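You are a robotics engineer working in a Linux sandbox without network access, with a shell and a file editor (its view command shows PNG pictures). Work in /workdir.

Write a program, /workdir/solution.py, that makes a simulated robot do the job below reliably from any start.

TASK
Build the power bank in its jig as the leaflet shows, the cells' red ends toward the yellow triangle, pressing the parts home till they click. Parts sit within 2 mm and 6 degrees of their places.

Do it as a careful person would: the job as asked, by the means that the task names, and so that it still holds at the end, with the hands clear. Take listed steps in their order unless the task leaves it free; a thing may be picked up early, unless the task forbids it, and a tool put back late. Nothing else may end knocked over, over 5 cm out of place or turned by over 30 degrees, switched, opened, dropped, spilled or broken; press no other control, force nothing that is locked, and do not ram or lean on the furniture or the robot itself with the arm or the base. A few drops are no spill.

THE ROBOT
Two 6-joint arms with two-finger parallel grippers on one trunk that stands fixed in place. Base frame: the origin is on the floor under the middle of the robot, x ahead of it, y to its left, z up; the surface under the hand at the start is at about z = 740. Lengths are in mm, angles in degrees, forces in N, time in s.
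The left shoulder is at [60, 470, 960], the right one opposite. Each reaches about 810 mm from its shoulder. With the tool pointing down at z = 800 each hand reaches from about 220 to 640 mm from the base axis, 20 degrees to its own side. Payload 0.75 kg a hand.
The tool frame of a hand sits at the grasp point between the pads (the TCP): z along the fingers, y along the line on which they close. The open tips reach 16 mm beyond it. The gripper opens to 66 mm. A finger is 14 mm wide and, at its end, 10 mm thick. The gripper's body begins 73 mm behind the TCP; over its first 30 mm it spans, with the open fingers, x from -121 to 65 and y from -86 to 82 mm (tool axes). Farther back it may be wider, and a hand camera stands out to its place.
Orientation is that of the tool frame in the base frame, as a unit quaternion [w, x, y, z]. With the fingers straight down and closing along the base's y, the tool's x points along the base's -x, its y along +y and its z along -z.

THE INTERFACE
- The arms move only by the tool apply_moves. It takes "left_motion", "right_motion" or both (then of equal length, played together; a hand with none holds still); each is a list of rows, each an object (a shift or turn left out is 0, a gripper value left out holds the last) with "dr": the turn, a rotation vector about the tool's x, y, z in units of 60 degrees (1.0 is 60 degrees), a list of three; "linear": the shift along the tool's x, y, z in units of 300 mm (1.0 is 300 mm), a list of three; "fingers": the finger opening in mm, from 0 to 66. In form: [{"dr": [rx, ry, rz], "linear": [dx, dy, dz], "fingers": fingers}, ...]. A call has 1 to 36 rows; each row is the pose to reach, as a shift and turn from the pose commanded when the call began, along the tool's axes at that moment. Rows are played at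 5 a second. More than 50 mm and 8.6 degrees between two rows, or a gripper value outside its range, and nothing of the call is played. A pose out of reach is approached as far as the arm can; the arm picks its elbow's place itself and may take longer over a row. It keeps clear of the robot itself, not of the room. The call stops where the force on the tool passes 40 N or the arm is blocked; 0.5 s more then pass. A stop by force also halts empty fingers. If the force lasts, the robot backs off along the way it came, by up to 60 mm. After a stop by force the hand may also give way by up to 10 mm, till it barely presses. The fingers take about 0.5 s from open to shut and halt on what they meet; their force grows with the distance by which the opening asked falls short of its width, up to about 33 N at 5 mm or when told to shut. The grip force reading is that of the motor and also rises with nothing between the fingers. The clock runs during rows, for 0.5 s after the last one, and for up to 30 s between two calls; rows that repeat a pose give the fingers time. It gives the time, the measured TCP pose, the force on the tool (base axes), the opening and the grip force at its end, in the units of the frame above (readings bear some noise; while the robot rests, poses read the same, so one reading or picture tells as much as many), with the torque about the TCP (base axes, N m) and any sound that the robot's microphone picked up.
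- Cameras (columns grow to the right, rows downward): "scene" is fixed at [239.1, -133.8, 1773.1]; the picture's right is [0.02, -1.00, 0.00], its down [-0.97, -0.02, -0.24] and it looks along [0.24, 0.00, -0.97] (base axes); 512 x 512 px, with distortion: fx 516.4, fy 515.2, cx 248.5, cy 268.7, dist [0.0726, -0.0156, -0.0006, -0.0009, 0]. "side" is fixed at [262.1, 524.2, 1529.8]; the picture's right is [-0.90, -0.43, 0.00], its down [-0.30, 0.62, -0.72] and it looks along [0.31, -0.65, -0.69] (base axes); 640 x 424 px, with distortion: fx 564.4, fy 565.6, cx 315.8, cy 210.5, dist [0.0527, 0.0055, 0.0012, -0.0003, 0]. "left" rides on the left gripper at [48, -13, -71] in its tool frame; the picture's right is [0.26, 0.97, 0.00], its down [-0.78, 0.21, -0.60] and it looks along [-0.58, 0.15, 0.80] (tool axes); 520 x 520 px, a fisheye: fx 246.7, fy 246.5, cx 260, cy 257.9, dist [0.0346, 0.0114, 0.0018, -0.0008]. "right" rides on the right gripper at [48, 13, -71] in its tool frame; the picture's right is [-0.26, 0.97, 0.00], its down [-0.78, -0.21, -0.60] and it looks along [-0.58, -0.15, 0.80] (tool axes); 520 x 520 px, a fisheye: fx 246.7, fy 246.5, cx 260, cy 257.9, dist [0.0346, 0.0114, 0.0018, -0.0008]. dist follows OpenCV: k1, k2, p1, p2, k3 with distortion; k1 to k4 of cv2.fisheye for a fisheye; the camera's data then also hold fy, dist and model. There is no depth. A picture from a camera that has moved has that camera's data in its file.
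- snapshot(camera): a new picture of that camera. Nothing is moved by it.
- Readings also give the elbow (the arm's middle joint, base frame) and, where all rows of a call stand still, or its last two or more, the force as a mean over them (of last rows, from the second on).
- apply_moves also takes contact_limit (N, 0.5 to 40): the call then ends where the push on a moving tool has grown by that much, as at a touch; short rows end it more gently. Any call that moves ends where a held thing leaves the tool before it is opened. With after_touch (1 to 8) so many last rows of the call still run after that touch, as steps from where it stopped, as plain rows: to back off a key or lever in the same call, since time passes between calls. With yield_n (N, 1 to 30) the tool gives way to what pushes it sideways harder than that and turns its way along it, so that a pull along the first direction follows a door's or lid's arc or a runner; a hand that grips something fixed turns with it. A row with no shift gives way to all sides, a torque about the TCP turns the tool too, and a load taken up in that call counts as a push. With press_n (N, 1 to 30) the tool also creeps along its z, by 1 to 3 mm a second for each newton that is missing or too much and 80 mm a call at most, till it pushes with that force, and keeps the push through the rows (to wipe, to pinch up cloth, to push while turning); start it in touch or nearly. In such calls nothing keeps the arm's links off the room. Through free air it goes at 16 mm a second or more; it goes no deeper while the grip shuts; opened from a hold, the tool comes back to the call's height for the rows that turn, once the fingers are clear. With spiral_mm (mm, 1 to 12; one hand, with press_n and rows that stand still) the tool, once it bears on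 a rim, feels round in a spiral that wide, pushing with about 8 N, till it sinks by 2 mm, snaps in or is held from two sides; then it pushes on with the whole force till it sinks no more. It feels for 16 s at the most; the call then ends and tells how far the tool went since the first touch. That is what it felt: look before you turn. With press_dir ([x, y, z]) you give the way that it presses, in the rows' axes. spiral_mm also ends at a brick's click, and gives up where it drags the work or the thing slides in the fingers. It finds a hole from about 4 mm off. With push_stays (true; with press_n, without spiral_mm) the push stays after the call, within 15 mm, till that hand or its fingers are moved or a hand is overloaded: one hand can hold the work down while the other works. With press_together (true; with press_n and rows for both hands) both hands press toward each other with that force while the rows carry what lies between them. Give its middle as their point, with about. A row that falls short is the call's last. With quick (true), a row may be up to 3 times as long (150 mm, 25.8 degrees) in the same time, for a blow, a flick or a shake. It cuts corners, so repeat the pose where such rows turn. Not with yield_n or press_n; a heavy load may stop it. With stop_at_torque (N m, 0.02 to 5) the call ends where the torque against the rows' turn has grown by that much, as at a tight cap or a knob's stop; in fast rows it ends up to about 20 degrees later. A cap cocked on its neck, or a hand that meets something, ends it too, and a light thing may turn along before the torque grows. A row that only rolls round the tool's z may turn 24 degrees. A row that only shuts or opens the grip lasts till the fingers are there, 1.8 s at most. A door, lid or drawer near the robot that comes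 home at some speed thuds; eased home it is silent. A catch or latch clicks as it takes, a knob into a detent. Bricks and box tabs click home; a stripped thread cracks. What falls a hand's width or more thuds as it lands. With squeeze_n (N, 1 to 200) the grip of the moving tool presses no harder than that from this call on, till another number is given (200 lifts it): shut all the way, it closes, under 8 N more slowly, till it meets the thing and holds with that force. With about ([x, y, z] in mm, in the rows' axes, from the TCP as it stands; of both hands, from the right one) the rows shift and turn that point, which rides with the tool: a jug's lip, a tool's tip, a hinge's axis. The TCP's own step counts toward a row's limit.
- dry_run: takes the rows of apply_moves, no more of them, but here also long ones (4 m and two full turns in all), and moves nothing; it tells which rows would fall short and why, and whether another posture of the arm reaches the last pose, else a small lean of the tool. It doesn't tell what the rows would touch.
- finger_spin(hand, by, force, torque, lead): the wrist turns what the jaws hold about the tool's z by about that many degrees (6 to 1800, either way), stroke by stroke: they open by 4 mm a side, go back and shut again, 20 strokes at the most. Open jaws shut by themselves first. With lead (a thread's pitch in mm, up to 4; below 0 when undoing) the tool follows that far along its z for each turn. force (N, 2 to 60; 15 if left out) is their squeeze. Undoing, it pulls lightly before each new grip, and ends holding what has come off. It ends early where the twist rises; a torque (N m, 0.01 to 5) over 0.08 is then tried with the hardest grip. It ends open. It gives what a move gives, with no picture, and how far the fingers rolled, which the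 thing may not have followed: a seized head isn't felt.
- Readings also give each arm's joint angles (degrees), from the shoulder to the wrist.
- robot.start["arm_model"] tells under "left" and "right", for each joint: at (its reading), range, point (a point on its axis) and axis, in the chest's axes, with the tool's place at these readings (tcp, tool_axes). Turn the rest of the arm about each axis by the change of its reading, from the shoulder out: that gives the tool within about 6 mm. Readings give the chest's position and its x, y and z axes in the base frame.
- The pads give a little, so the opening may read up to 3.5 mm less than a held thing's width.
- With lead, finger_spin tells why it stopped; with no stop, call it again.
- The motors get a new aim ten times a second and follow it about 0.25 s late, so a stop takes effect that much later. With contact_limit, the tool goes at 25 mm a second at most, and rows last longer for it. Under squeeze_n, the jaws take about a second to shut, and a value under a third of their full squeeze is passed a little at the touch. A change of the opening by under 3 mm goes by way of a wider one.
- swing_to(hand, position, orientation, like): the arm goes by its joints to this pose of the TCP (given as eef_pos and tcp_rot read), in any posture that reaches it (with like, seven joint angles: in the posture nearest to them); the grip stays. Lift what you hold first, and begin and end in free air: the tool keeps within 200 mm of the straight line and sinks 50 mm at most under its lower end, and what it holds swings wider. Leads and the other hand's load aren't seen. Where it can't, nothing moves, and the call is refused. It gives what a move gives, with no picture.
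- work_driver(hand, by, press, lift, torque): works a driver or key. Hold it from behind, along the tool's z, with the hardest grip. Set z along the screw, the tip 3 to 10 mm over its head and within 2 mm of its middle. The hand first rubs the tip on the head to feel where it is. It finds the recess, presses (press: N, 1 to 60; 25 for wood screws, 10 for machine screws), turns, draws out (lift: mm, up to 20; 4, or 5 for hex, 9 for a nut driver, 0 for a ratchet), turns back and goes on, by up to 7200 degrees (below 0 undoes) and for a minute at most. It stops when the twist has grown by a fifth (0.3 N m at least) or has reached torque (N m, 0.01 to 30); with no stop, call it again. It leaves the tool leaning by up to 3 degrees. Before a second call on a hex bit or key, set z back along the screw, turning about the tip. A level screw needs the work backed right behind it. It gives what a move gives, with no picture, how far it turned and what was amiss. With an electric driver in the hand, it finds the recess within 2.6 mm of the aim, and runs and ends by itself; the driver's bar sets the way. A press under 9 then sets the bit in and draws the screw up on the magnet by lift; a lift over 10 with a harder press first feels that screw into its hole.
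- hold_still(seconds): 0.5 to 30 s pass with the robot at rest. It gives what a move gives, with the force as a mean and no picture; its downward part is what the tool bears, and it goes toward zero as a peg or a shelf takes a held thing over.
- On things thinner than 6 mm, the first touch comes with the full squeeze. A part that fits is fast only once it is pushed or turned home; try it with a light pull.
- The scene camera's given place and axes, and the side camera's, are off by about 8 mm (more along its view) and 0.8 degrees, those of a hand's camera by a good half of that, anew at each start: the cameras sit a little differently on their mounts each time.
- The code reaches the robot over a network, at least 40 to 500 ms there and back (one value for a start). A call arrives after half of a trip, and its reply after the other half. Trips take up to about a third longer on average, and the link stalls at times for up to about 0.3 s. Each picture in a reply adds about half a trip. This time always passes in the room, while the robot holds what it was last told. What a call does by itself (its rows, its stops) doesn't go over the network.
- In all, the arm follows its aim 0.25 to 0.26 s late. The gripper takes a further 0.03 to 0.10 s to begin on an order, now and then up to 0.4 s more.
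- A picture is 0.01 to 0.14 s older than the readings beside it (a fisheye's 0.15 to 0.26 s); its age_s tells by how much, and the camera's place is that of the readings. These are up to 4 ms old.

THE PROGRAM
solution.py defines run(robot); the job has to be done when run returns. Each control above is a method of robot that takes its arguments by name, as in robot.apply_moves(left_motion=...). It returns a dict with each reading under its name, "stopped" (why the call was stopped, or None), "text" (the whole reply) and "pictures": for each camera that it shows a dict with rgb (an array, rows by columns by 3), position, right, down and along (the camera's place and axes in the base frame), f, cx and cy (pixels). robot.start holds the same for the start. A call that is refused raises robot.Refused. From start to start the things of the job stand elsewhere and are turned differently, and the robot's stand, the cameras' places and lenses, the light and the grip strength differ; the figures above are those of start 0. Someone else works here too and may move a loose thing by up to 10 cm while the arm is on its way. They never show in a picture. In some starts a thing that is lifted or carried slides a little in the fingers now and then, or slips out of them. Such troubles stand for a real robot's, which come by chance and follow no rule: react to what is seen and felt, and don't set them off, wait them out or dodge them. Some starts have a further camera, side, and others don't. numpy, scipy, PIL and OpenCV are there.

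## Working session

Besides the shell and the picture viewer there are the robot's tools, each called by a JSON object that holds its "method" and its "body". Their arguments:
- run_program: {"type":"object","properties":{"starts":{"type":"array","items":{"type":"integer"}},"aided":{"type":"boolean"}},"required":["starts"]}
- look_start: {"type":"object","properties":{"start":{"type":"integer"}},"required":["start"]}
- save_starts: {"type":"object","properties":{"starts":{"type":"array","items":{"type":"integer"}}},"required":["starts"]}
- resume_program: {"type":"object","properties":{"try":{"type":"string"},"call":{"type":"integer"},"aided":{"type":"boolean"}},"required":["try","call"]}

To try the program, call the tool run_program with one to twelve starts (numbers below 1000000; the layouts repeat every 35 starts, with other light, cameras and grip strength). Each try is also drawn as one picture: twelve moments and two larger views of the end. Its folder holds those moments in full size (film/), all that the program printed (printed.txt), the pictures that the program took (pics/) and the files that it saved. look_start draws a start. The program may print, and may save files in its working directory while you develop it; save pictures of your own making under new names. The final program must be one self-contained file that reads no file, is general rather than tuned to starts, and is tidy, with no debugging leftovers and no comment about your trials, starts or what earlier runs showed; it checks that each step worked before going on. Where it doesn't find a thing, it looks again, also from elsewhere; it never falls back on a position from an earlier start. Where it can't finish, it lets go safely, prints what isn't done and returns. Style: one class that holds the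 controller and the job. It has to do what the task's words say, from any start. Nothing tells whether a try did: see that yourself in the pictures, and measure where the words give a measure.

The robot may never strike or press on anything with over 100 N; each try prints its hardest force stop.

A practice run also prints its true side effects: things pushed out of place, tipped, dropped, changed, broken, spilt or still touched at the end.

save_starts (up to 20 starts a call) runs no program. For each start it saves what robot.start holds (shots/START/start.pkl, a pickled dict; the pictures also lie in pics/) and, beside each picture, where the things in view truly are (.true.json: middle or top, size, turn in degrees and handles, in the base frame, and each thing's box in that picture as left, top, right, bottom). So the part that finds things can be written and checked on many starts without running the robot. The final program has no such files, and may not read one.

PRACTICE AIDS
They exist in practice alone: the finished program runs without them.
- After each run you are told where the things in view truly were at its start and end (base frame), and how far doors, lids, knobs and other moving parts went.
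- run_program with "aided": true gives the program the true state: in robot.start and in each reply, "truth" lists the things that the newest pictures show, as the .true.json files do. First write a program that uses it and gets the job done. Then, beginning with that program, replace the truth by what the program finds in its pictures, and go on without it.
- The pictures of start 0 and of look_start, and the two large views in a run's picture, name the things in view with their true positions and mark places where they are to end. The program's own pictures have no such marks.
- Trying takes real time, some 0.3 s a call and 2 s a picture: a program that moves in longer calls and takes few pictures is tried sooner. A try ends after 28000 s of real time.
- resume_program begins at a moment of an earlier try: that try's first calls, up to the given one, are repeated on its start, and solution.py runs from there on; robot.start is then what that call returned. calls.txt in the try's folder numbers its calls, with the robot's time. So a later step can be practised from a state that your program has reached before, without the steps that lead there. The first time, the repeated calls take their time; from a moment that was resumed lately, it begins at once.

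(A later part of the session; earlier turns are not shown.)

```bash
cd /workdir && cat src/h_control.py src/f_grips.py
```

```text
# ------------------------------------------------------------ controller and job

CALIBRATION_SPREAD = np.r_[1.5, 2, 2, 2.5, 2.5, 2.5, 1, 1, 1, 4, 4, 4, 0.6, 0.6, 0.6]
CRUISE = 835.0
MIDDLE = np.array([400.0, -100.0])
DETOUR_COST = 4.0
SURE_MATCH, GOOD_MATCH, POOR_MATCH = 0.65, 0.52, 0.35
LEAST_MERIT = 8.0
NOTHING = Record(merit=-np.inf, score=0.0, pose=None)

# Where each arm takes the pictures that calibrate it: offsets from the jig or the parts board, and a yaw.
LEFT_STOPS = ((0, -20, 170, 0), (-60, 0, 90, -90), (0, 20, 80, -170), (-80, -60, 130, 70), (40, 0, 80, 0), (-50, 0, 70, -30))
RIGHT_STOPS = ((-40, -40, 190, 0), (-100, -100, 100, 90), (80, -120, 100, 170), (-100, 60, 130, -70), (60, -60, 90, 0),
               (-120, -120, 80, 30))


def cheapest_route(taking, leaving):
    """The cost and the steps of the cheapest way from place 0 to place 1.

    The arguments hold a cost for each place and each way to hold. A step tells whether
    the part is left or taken, at which place, and in which way.
    """
    rest = np.where(np.arange(len(taking)) == 1, 0, np.inf)
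    for _ in range(4):
        onward = (leaving + rest[:, None]).min(0) + DETOUR_COST
        rest = (taking + onward).min(1)
        rest[1] = 0
    steps, place = [], 0
    while place != 1 and np.isfinite(rest[place]):
        way = (taking[place] + onward).argmin()
        goal = (leaving[:, way] + rest).argmin()
        steps, place = steps + [(0, place, way), (1, goal, way)], goal
    return rest[0], steps


def new_step():
    """The record of what happens while one part is built in."""
    return Record(clicked=False, tried=[], presses=0, refusals=0, mishaps=0)


class Mishap(Exception):
    """A step did not go as planned."""


class PowerBankBuilder:
    """Drives the two arms and does the job."""

    def __init__(self, robot):
        self.robot = robot
        self.left, self.right = self.arms = [self.new_arm("left", 1, 0), self.new_arm("right", -1, 15)]
        self.jig = Record(name="jig", model=JIG, pose=None, slots=slice(30, 33))
        self.tray = Record(name="parts board", model=TRAY, pose=None, slots=slice(33, 36))
        self.state = np.zeros(36)
        self.covariance = np.diag(np.r_[CALIBRATION_SPREAD, CALIBRATION_SPREAD, 20, 20, 3, 20, 20, 3] ** 2)
        self.parts = [Record(name=name, kind=KINDS[name], model=KINDS[name].model, seat=shift(*place), pose=None,
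                             last_seen=None, done=False, doubtful=False, in_hand=None, grip=None)
                      for name, *place in STEPS]
        self.obstacles, self.first_tones = [], {}
        self.calibrated, self.step, self.clicks, self.given_up = False, new_step(), 0, 0
        self.note(robot.start)

    def new_arm(self, name, side, first_slot):
        start = self.robot.start
        shoulder = np.round(np.add(start["arm_model"][name]["point"][1], start["chest position"]))
        return Record(name=name, side=side, shoulder=shoulder, slots=slice(first_slot, first_slot + 15),
                      command=read_pose(start, name), joints=None, gap=66.0, force=None, held=None, parked=False,
                      lead=np.zeros(6), bias=np.zeros(6))

    # ------------------------------------------------------------------ motion

    def note(self, reply):
        """Takes over the readings of a reply. A part clicks home with a snap and comes out again with a pop."""
        heard = str(reply.get("heard"))
        self.clicks += heard.count("snap") - heard.count("pop")
        self.step.clicked |= "snap" in heard
        for arm in self.arms:
            if arm.name + "_eef_pos" in reply:
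                arm.joints = joint_angles(arm.shoulder, read_pose(reply, arm.name))
                arm.gap, arm.force = reply[arm.name + "_finger_gap"], np.array(reply[arm.name + "_force"])
        return reply

    @property
    def clicked(self):
        return self.step.clicked

    @property
    def loose(self):
        """How many of the parts that were built in have popped out again."""
        return sum(part.done for part in self.parts if part.kind.press) - self.clicks - self.given_up

    def hand(self, arm, joints=None, state=None):
        """Where the tool truly is."""
        joints = arm.joints if joints is None else joints
        calibration = (self.state if state is None else state)[arm.slots]
        return tool_pose(arm.shoulder, joints + joint_errors(calibration, joints))

    def holder(self, part):
        return next((arm for arm in self.arms if arm.held is part), None)

    def solve(self, arm, pose):
        """The motor angles that truly bring the tool to a pose."""
        links = joint_angles(arm.shoulder, pose)
        calibration = self.state[arm.slots]
        return links - joint_errors(calibration, links - joint_errors(calibration, links))

    def reaches(self, arm, pose):
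        return within_reach(self.solve(arm, pose))

    def aim(self, arm, joints):
        """The command under which the motors come to rest at these angles."""
        return joints + droop(joints) + FRICTION * arm.lead + arm.bias

    def synchronise(self, arm):
        """Gives the arm an absolute command, from which the relative ones are reckoned."""
        arm.lead, arm.bias = np.zeros(6), np.zeros(6)
        arm.command = tool_pose(arm.shoulder, self.aim(arm, arm.joints))
        try:
            self.note(self.robot.swing_to(hand=arm.name, position=arm.command[:3, 3].tolist(),
                                          orientation=quaternion(arm.command)))
        except self.robot.Refused:
            pass

    def play(self, arm, aims, gap=None, **options):
        """Commands the motors through a list of joint angles."""
        path = [arm.command]
        for aim in aims:
            last = path[-1]
            step = untwist(inverse(last) @ tool_pose(arm.shoulder, aim))
            count = int(max(np.linalg.norm(step[:3]) / 46, np.linalg.norm(step[3:]) / DEG / 8)) + 1
            path += [last @ twist(step * (index + 1) / count) for index in range(count)]
        for begin in range(1, len(path), 20):
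            poses = path[begin:begin + 20]
            steps = [untwist(inverse(arm.command) @ pose) for pose in poses]
            rows = [dict(linear=(step[:3] / 300).tolist(), dr=(step[3:] / DEG / 60).tolist()) for step in steps]
            if gap is not None:
                rows = [dict(row, fingers=float(gap)) for row in rows]
            reply = self.note(self.robot.apply_moves(**{arm.name + "_motion": rows}, **options))
            arm.command = poses[-1]
            if reply["stopped"]:
                arm.command = read_pose(reply, arm.name)
                raise Mishap(f"the {arm.name} arm was stopped: {reply['stopped']}")

    def glide(self, arm, path, gap=None, free=True, holds=2, start=None):
        """Follows joint angles, leading each motor by its friction; coming down in free air, it learns what is missing."""
        aims, last = [], arm.joints if start is None else start
        falling = np.diff([self.hand(arm, joints)[2, 3] for joints in ([last] + path)[-2:]]) < 0
        for joints in path:
            arm.lead = np.clip(arm.lead + (joints - last) / 0.005, -1, 1)
            aims.append(self.aim(arm, joints))
            last = joints
        self.play(arm, aims + aims[-1:] * holds, gap)
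        if free and falling:
            arm.bias = arm.bias + 0.45 * np.clip(last - arm.joints, -3, 3)
            if np.abs(arm.bias).max() > 1.8:
                self.synchronise(arm)

    def line(self, arm, start, goal, stride):
        """Joint angles along which the tool goes straight, while its roll joint turns evenly."""
        first, last = self.hand(arm, start), self.hand(arm, goal)
        lean = np.arccos(np.clip(first[:3, 2] @ last[:3, 2], -1, 1)) / DEG
        swing = np.abs(goal - start)[[0, 3, 5]].sum() + lean
        count = int(np.ceil(max(np.linalg.norm((last - first)[:3, 3]) / stride, swing / 6.5, 1)))
        path = []
        for share in np.arange(1, count + 1) / count:
            pose = self.hand(arm, start + share * (goal - start))
            pose[:3, 3] = (first + share * (last - first))[:3, 3]
            joints = self.solve(arm, pose)
            path.append(joints if joints[2] > min(start[2], goal[2]) - 3 else start + share * (goal - start))
        return path

    def move(self, arm, *poses, stride=35.0, gap=None, free=True):
        path, start = [], arm.joints
        for pose in poses:
            path += self.line(arm, start, self.solve(arm, pose), stride)
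            start = path[-1]
        self.glide(arm, path, gap, free)

    def swing_in(self, arm, pose, point, rise=5.0, free=True):
        """Comes down on a pose slowly, rocking about a point of the tool so that no joint sticks."""
        pivot = shift(*apply(pose, point)) @ turn(z=self.solve(arm, pose)[0])
        start = self.solve(arm, shift(z=rise) @ pivot @ turn(x=1.1, y=-1.1) @ inverse(pivot) @ pose)
        path = self.line(arm, arm.joints, start, 3.0) + self.line(arm, start, self.solve(arm, pose), rise / 7.5)
        self.glide(arm, path, free=free, holds=3)

    def miss(self, arm, pose, point):
        """How far a point of the tool is from where a pose has it."""
        return apply(self.hand(arm), point) - apply(pose, point)

    def settle(self, arm, pose, point, tolerance, tries=6):
        """Swings in until a point of the tool is in its place; tells how far off it is left."""
        for _ in range(tries):
            if self.clicked or np.linalg.norm(self.miss(arm, pose, point) * (1, 1, 0.6)) < tolerance:
                break
            self.swing_in(arm, pose, point)
            tolerance *= 1.15
        return self.miss(arm, pose, point)

    def above(self, arm, pose):
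        """A pose at cruising height over another, drawn in toward the shoulder as far as needed."""
        inward = unit((arm.shoulder - pose[:3, 3]) * (1, 1, 0))
        for step in range(0, 120, 10):
            raised = shift(*(step * inward + UP * max(CRUISE - pose[2, 3], 0))) @ pose
            if self.reaches(arm, raised):
                break
        return raised

    def way_out(self, arm, pose):
        """The poses that lead up from a pose, and back from the leaflets to where the hand can turn."""
        raised = self.above(arm, pose)
        limit = min([thing.model.low[0] - 100 for thing in self.obstacles if thing.model.high[2] > CRUISE], default=np.inf)
        drawn = shift(min(limit - raised[0, 3], 0)) @ raised
        return [raised, drawn] if raised[0, 3] > limit + 5 and self.reaches(arm, drawn) else [raised]

    def travel(self, arm, pose, gap=None):
        """Goes up, across and down to a pose."""
        here = self.hand(arm)
        if np.hypot(*(pose - here)[:2, 3]) < 15 and np.linalg.norm(untwist(inverse(here) @ pose)[3:]) < 10 * DEG:
            self.move(arm, pose, stride=12, gap=gap)
        else:
            self.move(arm, *self.way_out(arm, here), *self.way_out(arm, pose)[::-1], pose, stride=30, gap=gap)

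    def park(self, arm):
        if not arm.parked:
            self.travel(arm, shift(300, arm.side * 600, 900) @ DOWN)
            arm.parked = True

    def take_turn(self, arm):
        """Gets the other arm out of the way."""
        self.park(self.right if arm is self.left else self.left)
        arm.parked = False

    def set_gap(self, arm, gap, **options):
        self.play(arm, [joint_angles(arm.shoulder, arm.command)] * 3, gap, **options)

    def wrist_turns(self, arm, joints, point, offsets):
        """The turns of the wrist joints that give a point of the tool offsets in x, y and yaw.

        The wrist follows small orders to which the larger joints stick.
        """
        tools = [self.hand(arm, joints + step) for step in np.eye(7, 6)[3:] * 0.01]
        places = np.array([[*apply(tool, point)[:2], untwist(tool @ inverse(tools[3]))[5] / DEG] for tool in tools])
        return np.array(offsets) @ np.linalg.inv((places[:3] - places[3]) / 0.01) @ np.eye(6)[3:]

    def wiggle(self, arm, pose, point, length, phase):
        """Feels for an opening: a point of the tool circles ever wider about its place in a pose, and sinks by 3 mm."""
        radii = np.r_[np.linspace(0, 3, 26), 2, 1, 0]
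        beats = np.arange(len(radii))
        circles = np.c_[np.cos(0.85 * beats + phase), np.sin(0.85 * beats + phase),
                        np.sin(0.53 * beats + phase) / length / DEG]
        miss = np.r_[self.miss(arm, pose, point)[:2], untwist(self.hand(arm) @ inverse(pose))[5] / DEG]
        path = np.array([self.solve(arm, shift(z=-depth) @ pose) for depth in np.linspace(0, 3, len(radii))])
        start = np.r_[self.solve(arm, shift(z=0.1) @ pose)[:3], arm.joints[3:]]
        path += self.wrist_turns(arm, path[0], point, radii[:, None] * circles - miss)
        self.glide(arm, list(path), free=False, start=start)

    def push(self, arm, pose, point, force):
        """Bears down with a point of the tool, which the wrist keeps over the place that a pose gives it."""
        turns = self.wrist_turns(arm, arm.joints, point, [*np.clip(-self.miss(arm, pose, point)[:2], -2.5, 2.5), 0])
        heights = np.array([apply(self.hand(arm, arm.joints + step), point)[2] for step in np.eye(7, 6) * 0.01])
        wind = (heights[6] - heights[:6]) * force / (0.01 * DEG) / STIFFNESS
        arm.lead = np.clip(np.r_[wind[:3], turns[3:]] / 0.1, -1, 1)
        start, goal = joint_angles(arm.shoulder, arm.command), self.aim(arm, arm.joints + turns) + wind
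        self.play(arm, [start + (goal - start) * share for share in (0.3, 0.6, 0.8, 1, 1, 1)])

    def bear_down(self, arm, pose, point, most):
        """Pushes harder and harder, till a part clicks home or the tool has sunk far below a pose."""
        for force in np.linspace(0, most, 7)[1:]:
            if not self.clicked and self.miss(arm, pose, point)[2] > -8:
                self.push(arm, pose, point, force)

# ---------------------------------------------------------------------- grips

def skin(corners, spacing):
    """Points all over a solid with eight corners."""
    corners = corners.reshape(2, 2, 2, 3)
    counts = [int(np.linalg.norm(np.diff(corners, axis=axis), axis=-1).max() / spacing) + 2 for axis in range(3)]
    shares = np.array(list(product(*[np.linspace(0, 1, count) for count in counts])))
    shares = shares[((shares == 0) | (shares == 1)).any(1)]
    return np.einsum("in,jn,kn,ijkl->nl", *[np.array([1 - share, share]) for share in shares.T], corners)


WEDGE = np.where(box(0, 1, 0, 1, 0, 1)[:, 2:], box(-1, 9, 0.4, 2, 0, TIP), box(-18.7, 18.9, 4.9, 23.6, -34, 0))
FINGER_SKIN = np.vstack([skin(box(-7, 7, 0, 10, 13, TIP), 1.8), skin(box(-7, 7, 0, 10, -8, 10), 3.6), skin(WEDGE, 5)])
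HAND_SKIN = np.vstack([skin(solid, 12) for solid in (
    box(-40, 40, -86, 86, -110, -73), box(30, 65, -33, 33, -100, -62), box(-121, -40, -36, 36, -120, -73),
    box(-22, 29, -61, 61, -73, -38), box(-45, 45, -45, 45, -240, -120))])
HAND_ENDS = np.array([(-121, 0, -73, 1), (65, 0, -62, 1)])
CORNER, GRAIN = np.array([160.0, -520.0]), 0.5
MARGINS = (0.5, 1.5, 3.5, 8.0)
TRUNK_FRONT, TRUNK_TOP = 189.0, 822.0


def relief_of(bodies):
    """Height maps of bodies and of the robot's trunk, each grown sideways by one of the margins."""
    heights = np.full((1320, 1840), TABLE, np.float32)
    heights[:int((TRUNK_FRONT - CORNER[0]) / GRAIN)] = TRUNK_TOP
    for thing in bodies:
        model, (rot, place) = thing.model, (thing.pose[:3, :3], thing.pose[:3, 3])
        for corners, planes in zip(model.solids, np.split(model.planes, model.starts[1:])):
            corners, normals = apply(thing.pose, corners), planes[:, :3] @ rot.T
            cells = np.round((corners[:, :2] - CORNER) / GRAIN).astype(np.int32)
            low, high = np.clip(cells.min(0), 0, heights.shape), np.clip(cells.max(0) + 1, 0, heights.shape)
            if (high <= low).any() or corners[:, 2].max() <= TABLE:
                continue
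            x, y = (CORNER[axis] + GRAIN * np.arange(low[axis], high[axis]) for axis in (0, 1))
            top = np.full(high - low, corners[:, 2].max())
            for normal, offset in zip(normals, planes[:, 3] - normals @ place):
                if normal[2] > 0.1:
                    top = np.minimum(top, -(offset + normal[0] * x[:, None] + normal[1] * y) / normal[2])
            covered = cv2.fillConvexPoly(np.zeros(top.shape, np.uint8), cv2.convexHull((cells - low)[:, ::-1].copy()), 1)
            window = heights[low[0]:high[0], low[1]:high[1]]
            np.maximum(window, top * covered, out=window, casting="unsafe")
    return [cv2.dilate(heights, np.ones((int(2 * margin / GRAIN) + 1,) * 2, np.uint8)) for margin in MARGINS]


def height_at(heights, points):
    cells = np.clip(((points[..., :2] - CORNER) / GRAIN + 0.5).astype(int), 0, np.array(heights.shape) - 1)
    return heights[cells[..., 0], cells[..., 1]]


def overlap(maps, points):
    """For each height map, how far the points must rise to be above it."""
    cells = np.clip(((points[:, :2] - CORNER) / GRAIN + 0.5).astype(int), 0, np.array(maps[0].shape) - 1)
    return np.array([(heights[cells[:, 0], cells[:, 1]] - points[:, 2]).max() for heights in maps])


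def finger_overlap(relief, tool, gap):
    fingers = FINGER_SKIN + (0, gap / 2, 0)
    return overlap(relief[:3], apply(tool, np.vstack([fingers, fingers * (1, -1, 1)])))


def hand_overlap(relief, tool):
    return overlap(relief[3:], apply(tool, HAND_SKIN))[0] + 4


def apart(sort, first, second):
    """How far the corners of a kind of part lie apart in two poses, on the level and in height."""
    corners = apply(first, sort.model.corners)
    gaps = np.array([np.abs(apply(second @ twin, sort.model.corners) - corners) for twin in sort.twins])
    gaps = gaps[(gaps ** 2).sum((1, 2)).argmin()]
    return np.hypot(gaps[:, 0], gaps[:, 1]).max(), gaps[:, 2].max()


def same_room(model, first, second):
    """Whether a model takes up about the same room in two poses, whichever way round it is."""
    both = np.array([apply(inverse(one) @ other, model.points) for one, other in ((first, second), (second, first))])
    return np.maximum(model.low - both, both - model.high).max() < 3


def lies_level(pose):
    return np.abs(pose[2, :3]).max() > np.cos(1.5 * DEG)


def keeping_level(pose, sigma):
    """The spread of a fit in which a part that lies level is expected to stay so."""
    return np.minimum(sigma, spread(99, 99, 99, 0.2, 0.2, 99)) if lies_level(pose) else sigma


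def standing(model, pose, level):
    """A pose raised or lowered so that the model stands on a level."""
    return shift(z=level - apply(pose, model.points)[:, 2].min()) @ pose


def leaning(model, pose, relief):
    """The pose in which a model comes to rest when it is lowered onto a relief."""
    points = apply(pose, skin(model.corners, 3))
    points = points[points[:, 2] < points[:, 2].min() + 1]
    levers = np.c_[np.ones(len(points)), points[:, :2] - pose[:2, 3]]
    rise, along, across = linprog([1, 0, 0], -levers, points[:, 2] - height_at(relief[0], points),
                                  bounds=[(None, None), (-0.5, 0.5), (-0.5, 0.5)]).x
    return shift(*pose[:3, 3]) @ twist([0, 0, rise, across, -along, 0]) @ shift(*-pose[:3, 3]) @ pose


def grips(width, yaw, point, depth, cost=0.0, corner=0, pitches=(0, 8, 16, 24, 32, 40, 47)):
    """Ways to pinch a part at a point, which the pads cover by depth.

    With yaw 0 the fingers close along the part's y. Leaning pads meet the point with
    their middle, or with their lower or upper corner if corner is 1 or -1.
    """
    found = []
    for flip, pitch in product((0, 180), sorted({sign * pitch for pitch in pitches for sign in (1, -1)})):
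        touch = np.array([np.sign(-pitch) * (6.5 - depth) * corner, 0, TIP - depth])
        pose = shift(*point) @ turn(z=yaw + flip) @ DOWN @ turn(y=pitch) @ shift(*-touch)
        found.append(Record(pose=pose, width=width, touch=touch, cost=cost))
    return found


def in_stances(stances, ways):
    """Grips that are given for a part as it lies in each of some stances."""
    return [Record(**dict(vars(way), pose=inverse(stance) @ way.pose)) for stance in stances for way in ways]


def tilting_grips(width, height, depth, corner):
    """Grips that lean so far that they can stand a part up or lay it down, from its top or its bottom."""
    return in_stances(FLAT, grips(width, 0, (0, 0, height), depth, 4, corner, (40, 45, 50, 56)))


def long_grips(width, places, height, depth, scale, cost=0, corner=0):
    """Grips across a long part; those far from its middle cost more."""
    return [way for x in places for way in grips(width, 0, (x, 0, height), depth, cost + (x / scale) ** 2, corner)]


def kind(model, colour, ways, stances, press=None, **traits):
    """A kind of part, with its grips, the ways in which it can lie and the point at which it is pressed home.

    twins are turns that make no difference to it; alike is a turn that does, but cannot be seen.
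    It meets the rim of its seat at rim above it and lies at rest above it till it is pressed.
    It is held with squeeze and pressed with force at the most. A load on a delicate part
    levers the charge board out of its catch.
    """
    usual = dict(twins=np.eye(4)[None], alike=None, rim=0.0, rest=1.0, squeeze=15, force=20, delicate=False)
    return Record(model=model, colour=colour, grips=ways, stances=stances, press=press, **{**usual, **traits})


FLAT = (np.eye(4), turn(x=180))
ON_SIDE = (turn(y=90), turn(y=-90))
CELL_GRIPS = (long_grips(18, (0, 10, -10, 20, -20), 0, 2.5, 12) + long_grips(18, (0, 18, -18), 0, 1.2, 12, 6, 1))
BOARD_GRIPS = grips(40, 0, (0, 0, -1.7), 0.9, 0, 1) + grips(22, 90, (0, 0, -1.7), 0.9, 1, 1)
INDICATOR_GRIPS = (grips(20, 0, (0, 0, 2), 2.2, 0, 1) + grips(12, 90, (0, 0, 2), 2.2, 0, 1)
                   + tilting_grips(20, 2.6, 1.2, 0))
BUTTON_GRIPS = (grips(9, 0, (0, 0, 5), 2.2, 0, 1) + grips(9, 0, (0, 0, 6), 1.7, 4, 1, (0, 12, 24))
                + tilting_grips(9, 4, 2.2, -1)
                + in_stances(ON_SIDE[:1], grips(9, 0, (0, 0, 0), 2, 1, 1) + grips(15, 90, (0, 0, 0.5), 2, 1, 1)))
PANEL_GRIPS = ([way for y in (0, 6, -6) for way in grips(6, 90, (0, y, 7), 2.2, abs(y) / 6)]
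               + grips(38.7, 0, (0, 0, 6), 2.5, 3, 1) + tilting_grips(38.7, 6, 1.2, -1)
               + in_stances(ON_SIDE, grips(18.6, 90, (0, 0, 0.8), 2, 1, 1) + grips(38.7, 0, (0, 0, 0), 1.3, 3, 1)))
WINDOW_GRIPS = grips(17, 90, (0, 0, 0.9), 1.3, 0, 1) + grips(25, 0, (0, 0, 0.9), 1.3, 0, 1)
LOWER_SHELL_GRIPS = long_grips(47.8, (0, -25, -50), -1, 4, 25) + long_grips(47.8, (0, -25, 25), 2.5, 2, 25, 4)
UPPER_SHELL_GRIPS = long_grips(47.8, (0, -20, -40), 0.5, 3.5, 11) + long_grips(47.8, (0,), 3, 2, 11, 4)
KINDS = {
    "lower shell": kind(LOWER_SHELL, RUST, LOWER_SHELL_GRIPS, FLAT, rim=7.1, rest=0, squeeze=25),
    "cell": kind(CELL, GREEN, CELL_GRIPS, FLAT[:1], (0, 0, 9), rest=7, force=24,
                 twins=np.array([turn(x=roll) for roll in (0, 8, -8, 16, -16, 22, -22, 28, -28, 33, -33)])),
    "charge board": kind(CHARGE_BOARD, NAVY, BOARD_GRIPS, FLAT, (0, 5, -0.6)),
    "indicator": kind(INDICATOR, (135, 138, 140), INDICATOR_GRIPS, FLAT + ON_SIDE, (0, -3.5, 4.3), alike=turn(z=180),
                      force=16, delicate=True),
    "button": kind(BUTTON, BLACK, BUTTON_GRIPS, FLAT + ON_SIDE[:1], (0, 1.5, 7.5), alike=turn(x=180), force=13,
                   delicate=True, twins=np.array([turn(z=yaw) for yaw in range(0, 360, 30)])),
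    "torch panel": kind(TORCH_PANEL, WHITE, PANEL_GRIPS, FLAT + ON_SIDE, (0, 0, 9.3), alike=turn(x=180), rim=9.7, rest=2),
    "port panel": kind(PORT_PANEL, BLACK, PANEL_GRIPS, FLAT + ON_SIDE, (0, 0, 9.3), rim=9.7, rest=2),
    "upper shell": kind(UPPER_SHELL, ORANGE, UPPER_SHELL_GRIPS, FLAT, (0, 0, 5.4), rim=9.4, squeeze=25),
    "window": kind(WINDOW, BLACK, WINDOW_GRIPS, FLAT, (0, 0, 1.5), alike=turn(z=180))}

# The leaflet's steps: each part with the place of its middle above the lower shell's underside.
STEPS = (("lower shell", 0, 0, 6.7), ("cell", -23.1, 11, 11), ("cell", 45.4, 11, 11), ("cell", -23.1, -11, 11),
         ("cell", 45.4, -11, 11), ("charge board", -69.2, 0, 10.2), ("indicator", -69.2, 6.85, 14.1),
         ("button", -69.2, -12, 16.8), ("torch panel", 84.7, 0, 11.3), ("port panel", -84.7, 0, 11.3),
         ("upper shell", 0, 0, 16.6), ("window", -69.2, 6.85, 23.3))
BED = 19.4

# What is tried in turn when a part has popped out: a part to lift a little, so that its catch or
# that of the charge board can take again, and a part to press.
REMEDIES = ((None, "port panel"), (None, "torch panel"), ("button", "indicator"), (None, "button"),
            ("indicator", "indicator"), ("port panel", "port panel"), ("torch panel", "torch panel"))

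# Where the parts board has stands for parts.
STANDS = {"lower shell": (-52, 108), "upper shell": (-52, 28), "charge board": (100, 108), "indicator": (100, 50),
          "window": (100, -40)}


def stand_of(name):
    return shift(*STANDS[name], CRADLES.high[2] - KINDS[name].model.low[2])
```

```bash
cd /workdir && cat src/i_sight.py
```

```text
    # ------------------------------------------------------------------- sight

    def scenery(self, *without):
        """The bodies of all things whose place is known."""
        things = [thing for thing in [self.jig, self.tray] + self.parts
                  if thing.pose is not None and not any(thing is other for other in without)]
        fixed = [body(CRADLES, self.tray.pose), body(DESK, np.eye(4))]
        return [body(thing.model, thing.pose) for thing in things] + self.obstacles + fixed

    def aim_view(self, view):
        """Gives a hand camera's picture the pose that the calibration has for it."""
        arm = view.arm
        tool = self.hand(arm, view.joints)
        view.pose = tool @ camera_mount(arm.side, self.state[arm.slots])
        view.fingers = finger_bodies(tool, view.gap)
        if arm.held:
            arm.held.pose = tool @ arm.held.in_hand

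    def snapshot(self, arm):
        view = view_of(self.note(self.robot.snapshot(camera=arm.name))["pictures"][arm.name])
        rows, columns = np.indices(view.usable.shape)
        view.usable[(np.hypot(columns - view.centre[0], rows - view.centre[1]) > 285) | (rows > 450)] = 0
        view.arm, view.joints, view.gap = arm, arm.joints, arm.gap
        self.aim_view(view)
        return view

    def landmark_pose(self, landmark, state):
        x, y, yaw = state[landmark.slots]
        return shift(x, y, TABLE) @ turn(z=yaw)

    def learn(self, view, found, predict, floor):
        """Kalman update by a fit; predict gives the fitted thing in the camera's frame for a state."""
        handle = inverse(view.pose) @ found.handle @ twist(found.step)
        seen = inverse(view.pose) @ found.motion @ view.pose @ predict(self.state)
        damping = np.linalg.inv(np.eye(6) + found.information * floor ** 2)
        information, pull = damping @ found.information, damping @ found.pull
        prior, state = np.linalg.inv(self.covariance), self.state.copy()

        def offset(values):
            return untwist(inverse(handle) @ predict(values) @ inverse(seen) @ handle)

        for _ in range(2):
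            now = offset(state)
            slopes = np.array([offset(state + step) - now for step in np.eye(len(state)) * 0.01]).T / 0.01
            covariance = np.linalg.inv(prior + slopes.T @ information @ slopes)
            state = state + covariance @ (slopes.T @ (pull - information @ now) - prior @ (state - self.state))
        self.state, self.covariance = state, (covariance + covariance.T) / 2
        self.place_landmarks()

    def place_landmarks(self):
        """Puts the jig and the parts board where the calibration has them; the parts go along."""
        for landmark in (self.jig, self.tray):
            pose = self.landmark_pose(landmark, self.state)
            for part in self.parts:
                if part.pose is not None and part.done == (landmark is self.jig):
                    part.pose = pose @ inverse(landmark.pose) @ part.pose
            landmark.pose = pose

    def calibrate_mount(self, arm, views):
        """Finds where the camera sits from the fingers, which stay sharp in the mean of several pictures."""
        def mount(state):
            return camera_mount(arm.side, state[arm.slots])

        view = Record(**vars(views[0]))
        view.tones, view.pose, view.fingers = np.mean([v.tones for v in views], 0), mount(self.state), []
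        fingers = finger_bodies(np.eye(4), np.mean([v.gap for v in views]))
        trials = [fit([view], fingers[:2], fingers[2:] + [body(BACKDROP, np.eye(4))], shift(z=TIP),
                      spread(5, 5, 5, 0.5, 0.5, 0.5), 12, (8, 5, 3, 2), np.r_[depth * view.pose[:3, 2], 0, 0, 0])
                  for depth in (0, -5, 5, -10, 10)]
        found = max(trials, key=lambda trial: trial.score)
        if found.score > 0.8:
            self.learn(view, found, lambda state: inverse(mount(state)), spread(0.12, 0.12, 0.2, 0.4, 0.4, 0.3))
        return found.score > 0.8

    def register(self, arm, view, landmark, guess=np.eye(4)):
        """Fits the jig or the parts board in a picture and refines the calibration by it."""
        group = [body(landmark.model, guess @ landmark.pose)]
        others = [body(thing.model, guess @ thing.pose) for thing in self.scenery(landmark)]
        edges = outline(view, group, others)
        if edges.weight.sum() < 50:
            return False
        handle = shift(*np.average(edges.points, 0, np.linalg.norm(edges.points - view.pose[:3, 3], axis=1) ** -2))
        found = fit([view], group, others, handle, spread(3, 3, 3, 1, 1, 1), 0, (6, 4, 3, 2), rigid=True)
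        if found.score < 0.6:
            return False

        def predict(state):
            camera = self.hand(arm, view.joints, state) @ camera_mount(arm.side, state[arm.slots])
            return inverse(camera) @ self.landmark_pose(landmark, state)

        found.motion = found.motion @ guess
        self.learn(view, found, predict, spread(0.4, 0.4, 0.5, 0.2, 0.2, 0.15))
        self.aim_view(view)
        return True

    def look(self, arm):
        """A picture of a hand's camera, calibrated by the jig and the parts board in it."""
        self.place_landmarks()
        view = self.snapshot(arm)
        for landmark in (self.jig, self.tray):
            self.register(arm, view, landmark)
        return view

    def viewpoint(self, arm, point, yaw, offset=(0, 0, 0)):
        """A tool pose that has a point at an offset, turned by yaw and leaning no more than the reach asks."""
        outward = turn(z=np.arctan2(*(point - arm.shoulder)[1::-1]) / DEG)
        for lean in range(0, 45, 5):
            pose = shift(*point) @ outward @ turn(y=-lean) @ inverse(outward) @ turn(z=yaw) @ DOWN
            pose = pose @ inverse(shift(*offset))
            if np.isfinite(self.strain(arm, pose)):
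                return pose
        return None

    def overview(self, camera="scene"):
        """A picture of a fixed camera with both arms out of the way; what has changed since its first is marked."""
        if camera not in self.robot.start["pictures"]:
            raise Mishap(f"there is no {camera} camera")
        for arm in self.arms:
            self.park(arm)
        view = view_of(self.robot.snapshot(camera=camera)["pictures"][camera])
        change = cv2.GaussianBlur(view.tones - self.first_tones.setdefault(camera, view.tones), None, 1.5)
        view.novelty = np.clip(np.linalg.norm(change, axis=-1) / 6, 1, 3)
        if self.calibrated:
            self.align(view)
        return view

    def find_fixtures(self, view):
        """Finds the jig and the parts board, up to the error in the camera's place, which both share."""
        stocked = [body(KINDS[name].model, stand_of(name)) for name in STANDS]
        for landmark, extras in ((self.tray, stocked), (self.jig, [])):
            score, pose = spot_fixture(view, [body(landmark.model, np.eye(4))] + extras)
            if score < 0.55:
                raise Mishap(f"the {landmark.name} is not to be seen")
            others = [body(thing.model, pose @ thing.pose) for thing in extras] + [body(DESK, np.eye(4))]
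            pose = fit([view], [body(landmark.model, pose)], others, pose, spread(5, 5, 0.1, 0.1, 0.1, 3), 0,
                       (4, 3, 2), rigid=True).motion @ pose
            self.state[landmark.slots] = *pose[:2, 3], heading(pose)
            landmark.pose = self.landmark_pose(landmark, self.state)
        x, y = (self.jig.pose - self.tray.pose)[:2, 3] * DEG
        shared = np.array([[1, 0, -y], [0, 1, x], [0, 0, 1], [1, 0, 0], [0, 1, 0], [0, 0, 1]]) * (15, 15, 1.5)
        self.covariance[30:, 30:] = shared @ shared.T + np.diag([2, 2, 0.7] * 2) ** 2
        for part in self.parts:
            if part.name in STANDS:
                part.pose = self.tray.pose @ stand_of(part.name)

    def calibrate(self, arm, views, landmarks):
        """Calibrates an arm by its pictures; tells in how many of them the first landmark was found."""
        for first in (1, 0):
            self.calibrate_mount(arm, views[first::2])
        found = 0
        for view in views:
            for landmark in landmarks:
                self.aim_view(view)
                guess = rough_fit(view, self.scenery()) if found < 4 else np.eye(4)
                found += self.register(arm, view, landmark, guess) and landmark is landmarks[0]
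        return found

    def survey(self, arm, landmarks, stops):
        """Calibrates an arm from several stops, each an offset from the first landmark and a yaw."""
        self.take_turn(arm)
        for turned in (0, 25):
            views = []
            for *offset, yaw in stops:
                pose = self.viewpoint(arm, landmarks[0].pose[:3, 3] + offset, yaw - np.sign(yaw + 1) * turned)
                if pose is not None:
                    self.travel(arm, pose, (66, 24)[len(views) % 2])
                    views.append(self.snapshot(arm))
            if len(views) > 1 and self.calibrate(arm, views, landmarks) > 2:
                return
        raise Mishap(f"the {arm.name} camera does not find the {landmarks[0].name}")

    def align(self, view):
        """Corrects the pose of a fixed camera by the jig and the parts board."""
        group = [body(landmark.model, landmark.pose) for landmark in (self.jig, self.tray)]
        found = fit([view], group, self.scenery(self.jig, self.tray), view.pose, spread(8, 8, 12, 1, 1, 1.5), 40,
                    (4, 3, 2), rigid=True)
        view.pose = inverse(found.motion) @ view.pose
        return found.score

    def map_obstacles(self, view):
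        self.obstacles = []
        grid = level_grid(shift(self.tray.pose[0, 3] + 130, self.tray.pose[1, 3], TABLE + 2), 580, 1100, 2)
        self.obstacles = obstacles_in(plan_view(view, self.scenery(), grid))

    def prepare(self):
        """Finds the jig and the parts board, calibrates both arms and maps what stands around."""
        for arm in self.arms:
            self.synchronise(arm)
        view = self.overview()
        try:
            self.find_fixtures(view)
        except Mishap:
            view = self.overview("side")
            self.find_fixtures(view)
        self.map_obstacles(view)
        self.survey(self.left, (self.jig, self.tray), LEFT_STOPS)
        self.survey(self.right, (self.tray, self.jig), RIGHT_STOPS)
        self.calibrated = True
        self.map_obstacles(self.overview())

    # ----------------------------------------------------------- finding parts

    def lookouts(self, place):
        """Two arms with tool poses from which to see a place from different sides, best across its x axis."""
        point, options = place[:3, 3], []
        relief = [np.maximum(heights, TABLE + 24) for heights in relief_of(self.scenery())]
        for arm, yaw in product(self.arms, range(0, 360, 30)):
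            pose = self.viewpoint(arm, point, yaw, (-15, 0, 45))
            if pose is not None:
                rise = max(finger_overlap(relief, pose, 66)[2] + 12, hand_overlap(relief, pose) + 5, 0)
                pose = shift(z=rise) @ pose
                sight = unit((pose @ camera_mount(arm.side, self.state[arm.slots]))[:3, 3] - point)
                cost = 0.15 * self.strain(arm, pose) + rise / 20 + 0.3 * arm.parked + abs(self.solve(arm, pose)[5] - arm.joints[5]) / 1000
                options.append(Record(arm=arm, pose=pose, sight=sight, cost=cost))
        options = [option for option in options if np.isfinite(option.cost)]

        def cost_of(pair):
            first, second = pair
            between = first.sight - second.sight
            return (1.1 * first.cost + second.cost + 2 * (first.arm is not second.arm)
                    - 3 * abs(between @ place[:3, 0]) - 3 * np.linalg.norm(between))

        return min(product(options, options), key=cost_of, default=())

    def locate(self, part, views, place):
        """The best fit of a part near a place, whichever way it lies there; its last pose is favoured."""
        model, others = part.model, self.scenery(part)
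        relief, size = relief_of(others), np.linalg.norm(model.high - model.low)
        level, grain = height_at(relief[0], place[:3, 3]), max(0.8, size / 70)
        grid = level_grid(shift(*place[:2, 3], min(level, TABLE + 45)), size + 75, size + 75, grain)
        plan = plan_view(views[0], others, grid)
        guesses = [(3, pose) for pose in (part.last_seen, self.seat_of(part))
                   if pose is not None and np.hypot(*(pose - place)[:2, 3]) < 25]
        for pose in placings(plan, part.kind, int(25 / grain)):
            sight = pose[:3, 3] - plan.origin
            rise = min(height_at(relief[0], pose[:3, 3]), TABLE + 45) - grid[0, 0, 2]
            pose = shift(*(sight * rise / sight[2])) @ pose
            tilted, bonus = leaning(model, pose, relief), -4 * (pose[2, 2] < -0.5)
            guesses += [(bonus, pose)] + [(bonus, tilted)] * int(np.abs(apply(tilted - pose, model.corners)).max() > 2)

        def fitted(bonus, pose, sigma):
            found = fit(views, [body(model, pose)], others, shift(*pose[:3, 3]), sigma, 4, (7, 4, 3, 2))
            merit = (found.score - 0.3) * found.count + bonus if found.count else -np.inf
            return Record(merit=merit, bonus=bonus, score=found.score, pose=found.motion @ pose)

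        sigma = spread(3, 3, 1.5, 3, 3, 5)
        best = max((fitted(bonus, pose, keeping_level(pose, sigma)) for bonus, pose in guesses), key=lambda found: found.merit)
        tilted = fitted(best.bonus, best.pose, sigma * 2)
        best = tilted if tilted.score > best.score + 0.1 and tilted.merit > best.merit else best
        best.pose = red_end_first(views, best.pose) if model is CELL else self.likelier(part, best.pose)
        return best

    def likelier(self, part, pose):
        """Of the two poses in which a part looks alike, the one that it has reached with the lesser change.

        A part not seen before stands upright, or has toppled off the edge of the parts board.
        """
        def change(option):
            foot = (0, 0, part.model.low[2])
            if part.last_seen is None:
                return (np.abs(apply(inverse(self.tray.pose) @ option, foot)) - TRAY.high)[:2].max() - 50 * option[2, 2]
            turned = np.linalg.norm((option @ part.kind.twins - part.last_seen)[:, :3, :3], axis=(1, 2)).min()
            return turned + 0.02 * np.linalg.norm(apply(option, foot) - apply(part.last_seen, foot))

        return pose if part.kind.alike is None else min(pose, pose @ part.kind.alike, key=change)

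    def grounded(self, part, pose, error=0.0):
        """A pose of a part; if it lies level, it is put exactly on what it nearly stands on, which is higher by error."""
        level = pose[2, 3] + 3 - cast(self.scenery(part), pose[:3, 3] + 3 * UP, -UP[None])[0][0]
        rested = standing(part.model, pose, max(level, TABLE) + error)
        return rested if lies_level(pose) and abs(rested[2, 3] - pose[2, 3]) < 2.5 + abs(error) else pose

    def misfit(self, part, pose, view):
        """How badly a part in a pose explains the colours in a picture, against how badly its absence does."""
        others = self.scenery(part)
        plan = plan_view(view, others, level_grid(shift(*pose[:3, 3]), 200, 200, 1.5))
        colours, owners = rendered([body(part.model, pose)] + others, plan.origin, plan.grid)
        covered = (owners == 0) & plan.visible
        errors = [np.linalg.norm((plan.seen - cv2.GaussianBlur(expected, None, 1)) @ OPPONENT.T, axis=-1)[covered].sum()
                  for expected in (np.where(covered[..., None], colours, plan.expected), plan.expected)]
        return (errors[0] + 1e-6) / (errors[1] + 1e-6)

    def inspect(self, part, place):
        """Looks at a place from two sides and fits a part there."""
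        views = []
        for lookout in self.lookouts(place):
            self.take_turn(lookout.arm)
            self.travel(lookout.arm, lookout.pose, 66)
            views.append(self.look(lookout.arm))
        for view in views:
            self.aim_view(view)
        found = self.locate(part, views, place) if views else NOTHING
        if found.merit > 0 and min(self.misfit(part, found.pose, view) for view in views) > 1.25:
            found.merit = min(found.merit / 4, LEAST_MERIT - 1)
        return found

    def places_for(self, part, view):
        """The places in a picture where a part may lie."""
        grid = level_grid(shift(self.tray.pose[0, 3] + 110, self.tray.pose[1, 3] + 50, TABLE + 11), 600, 760, 1.5)
        return [spot.pose for spot in candidates(plan_view(view, self.scenery(part), grid), part.kind, 3)]

    def searched_places(self, part, view):
        """Where to look for a part: where it was, then where the scene camera and the hands see something like it."""
        if part.last_seen is not None:
            yield part.last_seen
        if view is not None:
            yield from self.places_for(part, view)
        yield from self.places_for(part, self.overview())
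        for arm, landmark in ((self.right, self.tray), (self.left, self.jig)):
            for ahead in (-60, 100):
                pose = self.viewpoint(arm, landmark.pose[:3, 3] + (ahead, 0, 200), 0)
                if pose is not None:
                    self.take_turn(arm)
                    self.travel(arm, pose, 66)
                    yield from self.places_for(part, self.look(arm))[:2]

    def find(self, part, view=None):
        """Inspects one place after the other till a part is found."""
        part.pose, best, tried = None, NOTHING, []
        for place in self.searched_places(part, view):
            if all(np.hypot(*(place - other)[:2, 3]) > 12 for other in tried):
                tried.append(place)
                best = max(best, self.inspect(part, place), key=lambda found: found.merit)
            if best.score > GOOD_MATCH - 0.04 * max(len(tried) - 2, 0) and best.merit > LEAST_MERIT:
                break
        if best.score < POOR_MATCH:
            raise Mishap(f"the {part.name} is not to be found")
        part.pose = part.last_seen = self.grounded(part, best.pose)
        part.doubtful |= part.pose[2, 2] < 0.7

    def take_stock(self):
        """Looks over the table and finds the loose parts that have not been seen yet or have moved, large ones first."""
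        view = self.overview()
        for part in sorted(self.parts, key=lambda part: -np.prod(part.model.high - part.model.low)):
            if not part.done and (part.pose is None or part.last_seen is None or self.misfit(part, part.pose, view) >= 1):
                self.lose(part)
                self.find(part, view)

    def lose(self, part):
        """Forgets where a part is, except as the first place to look."""
        if part.pose is not None:
            part.pose, part.last_seen = None, part.pose
```

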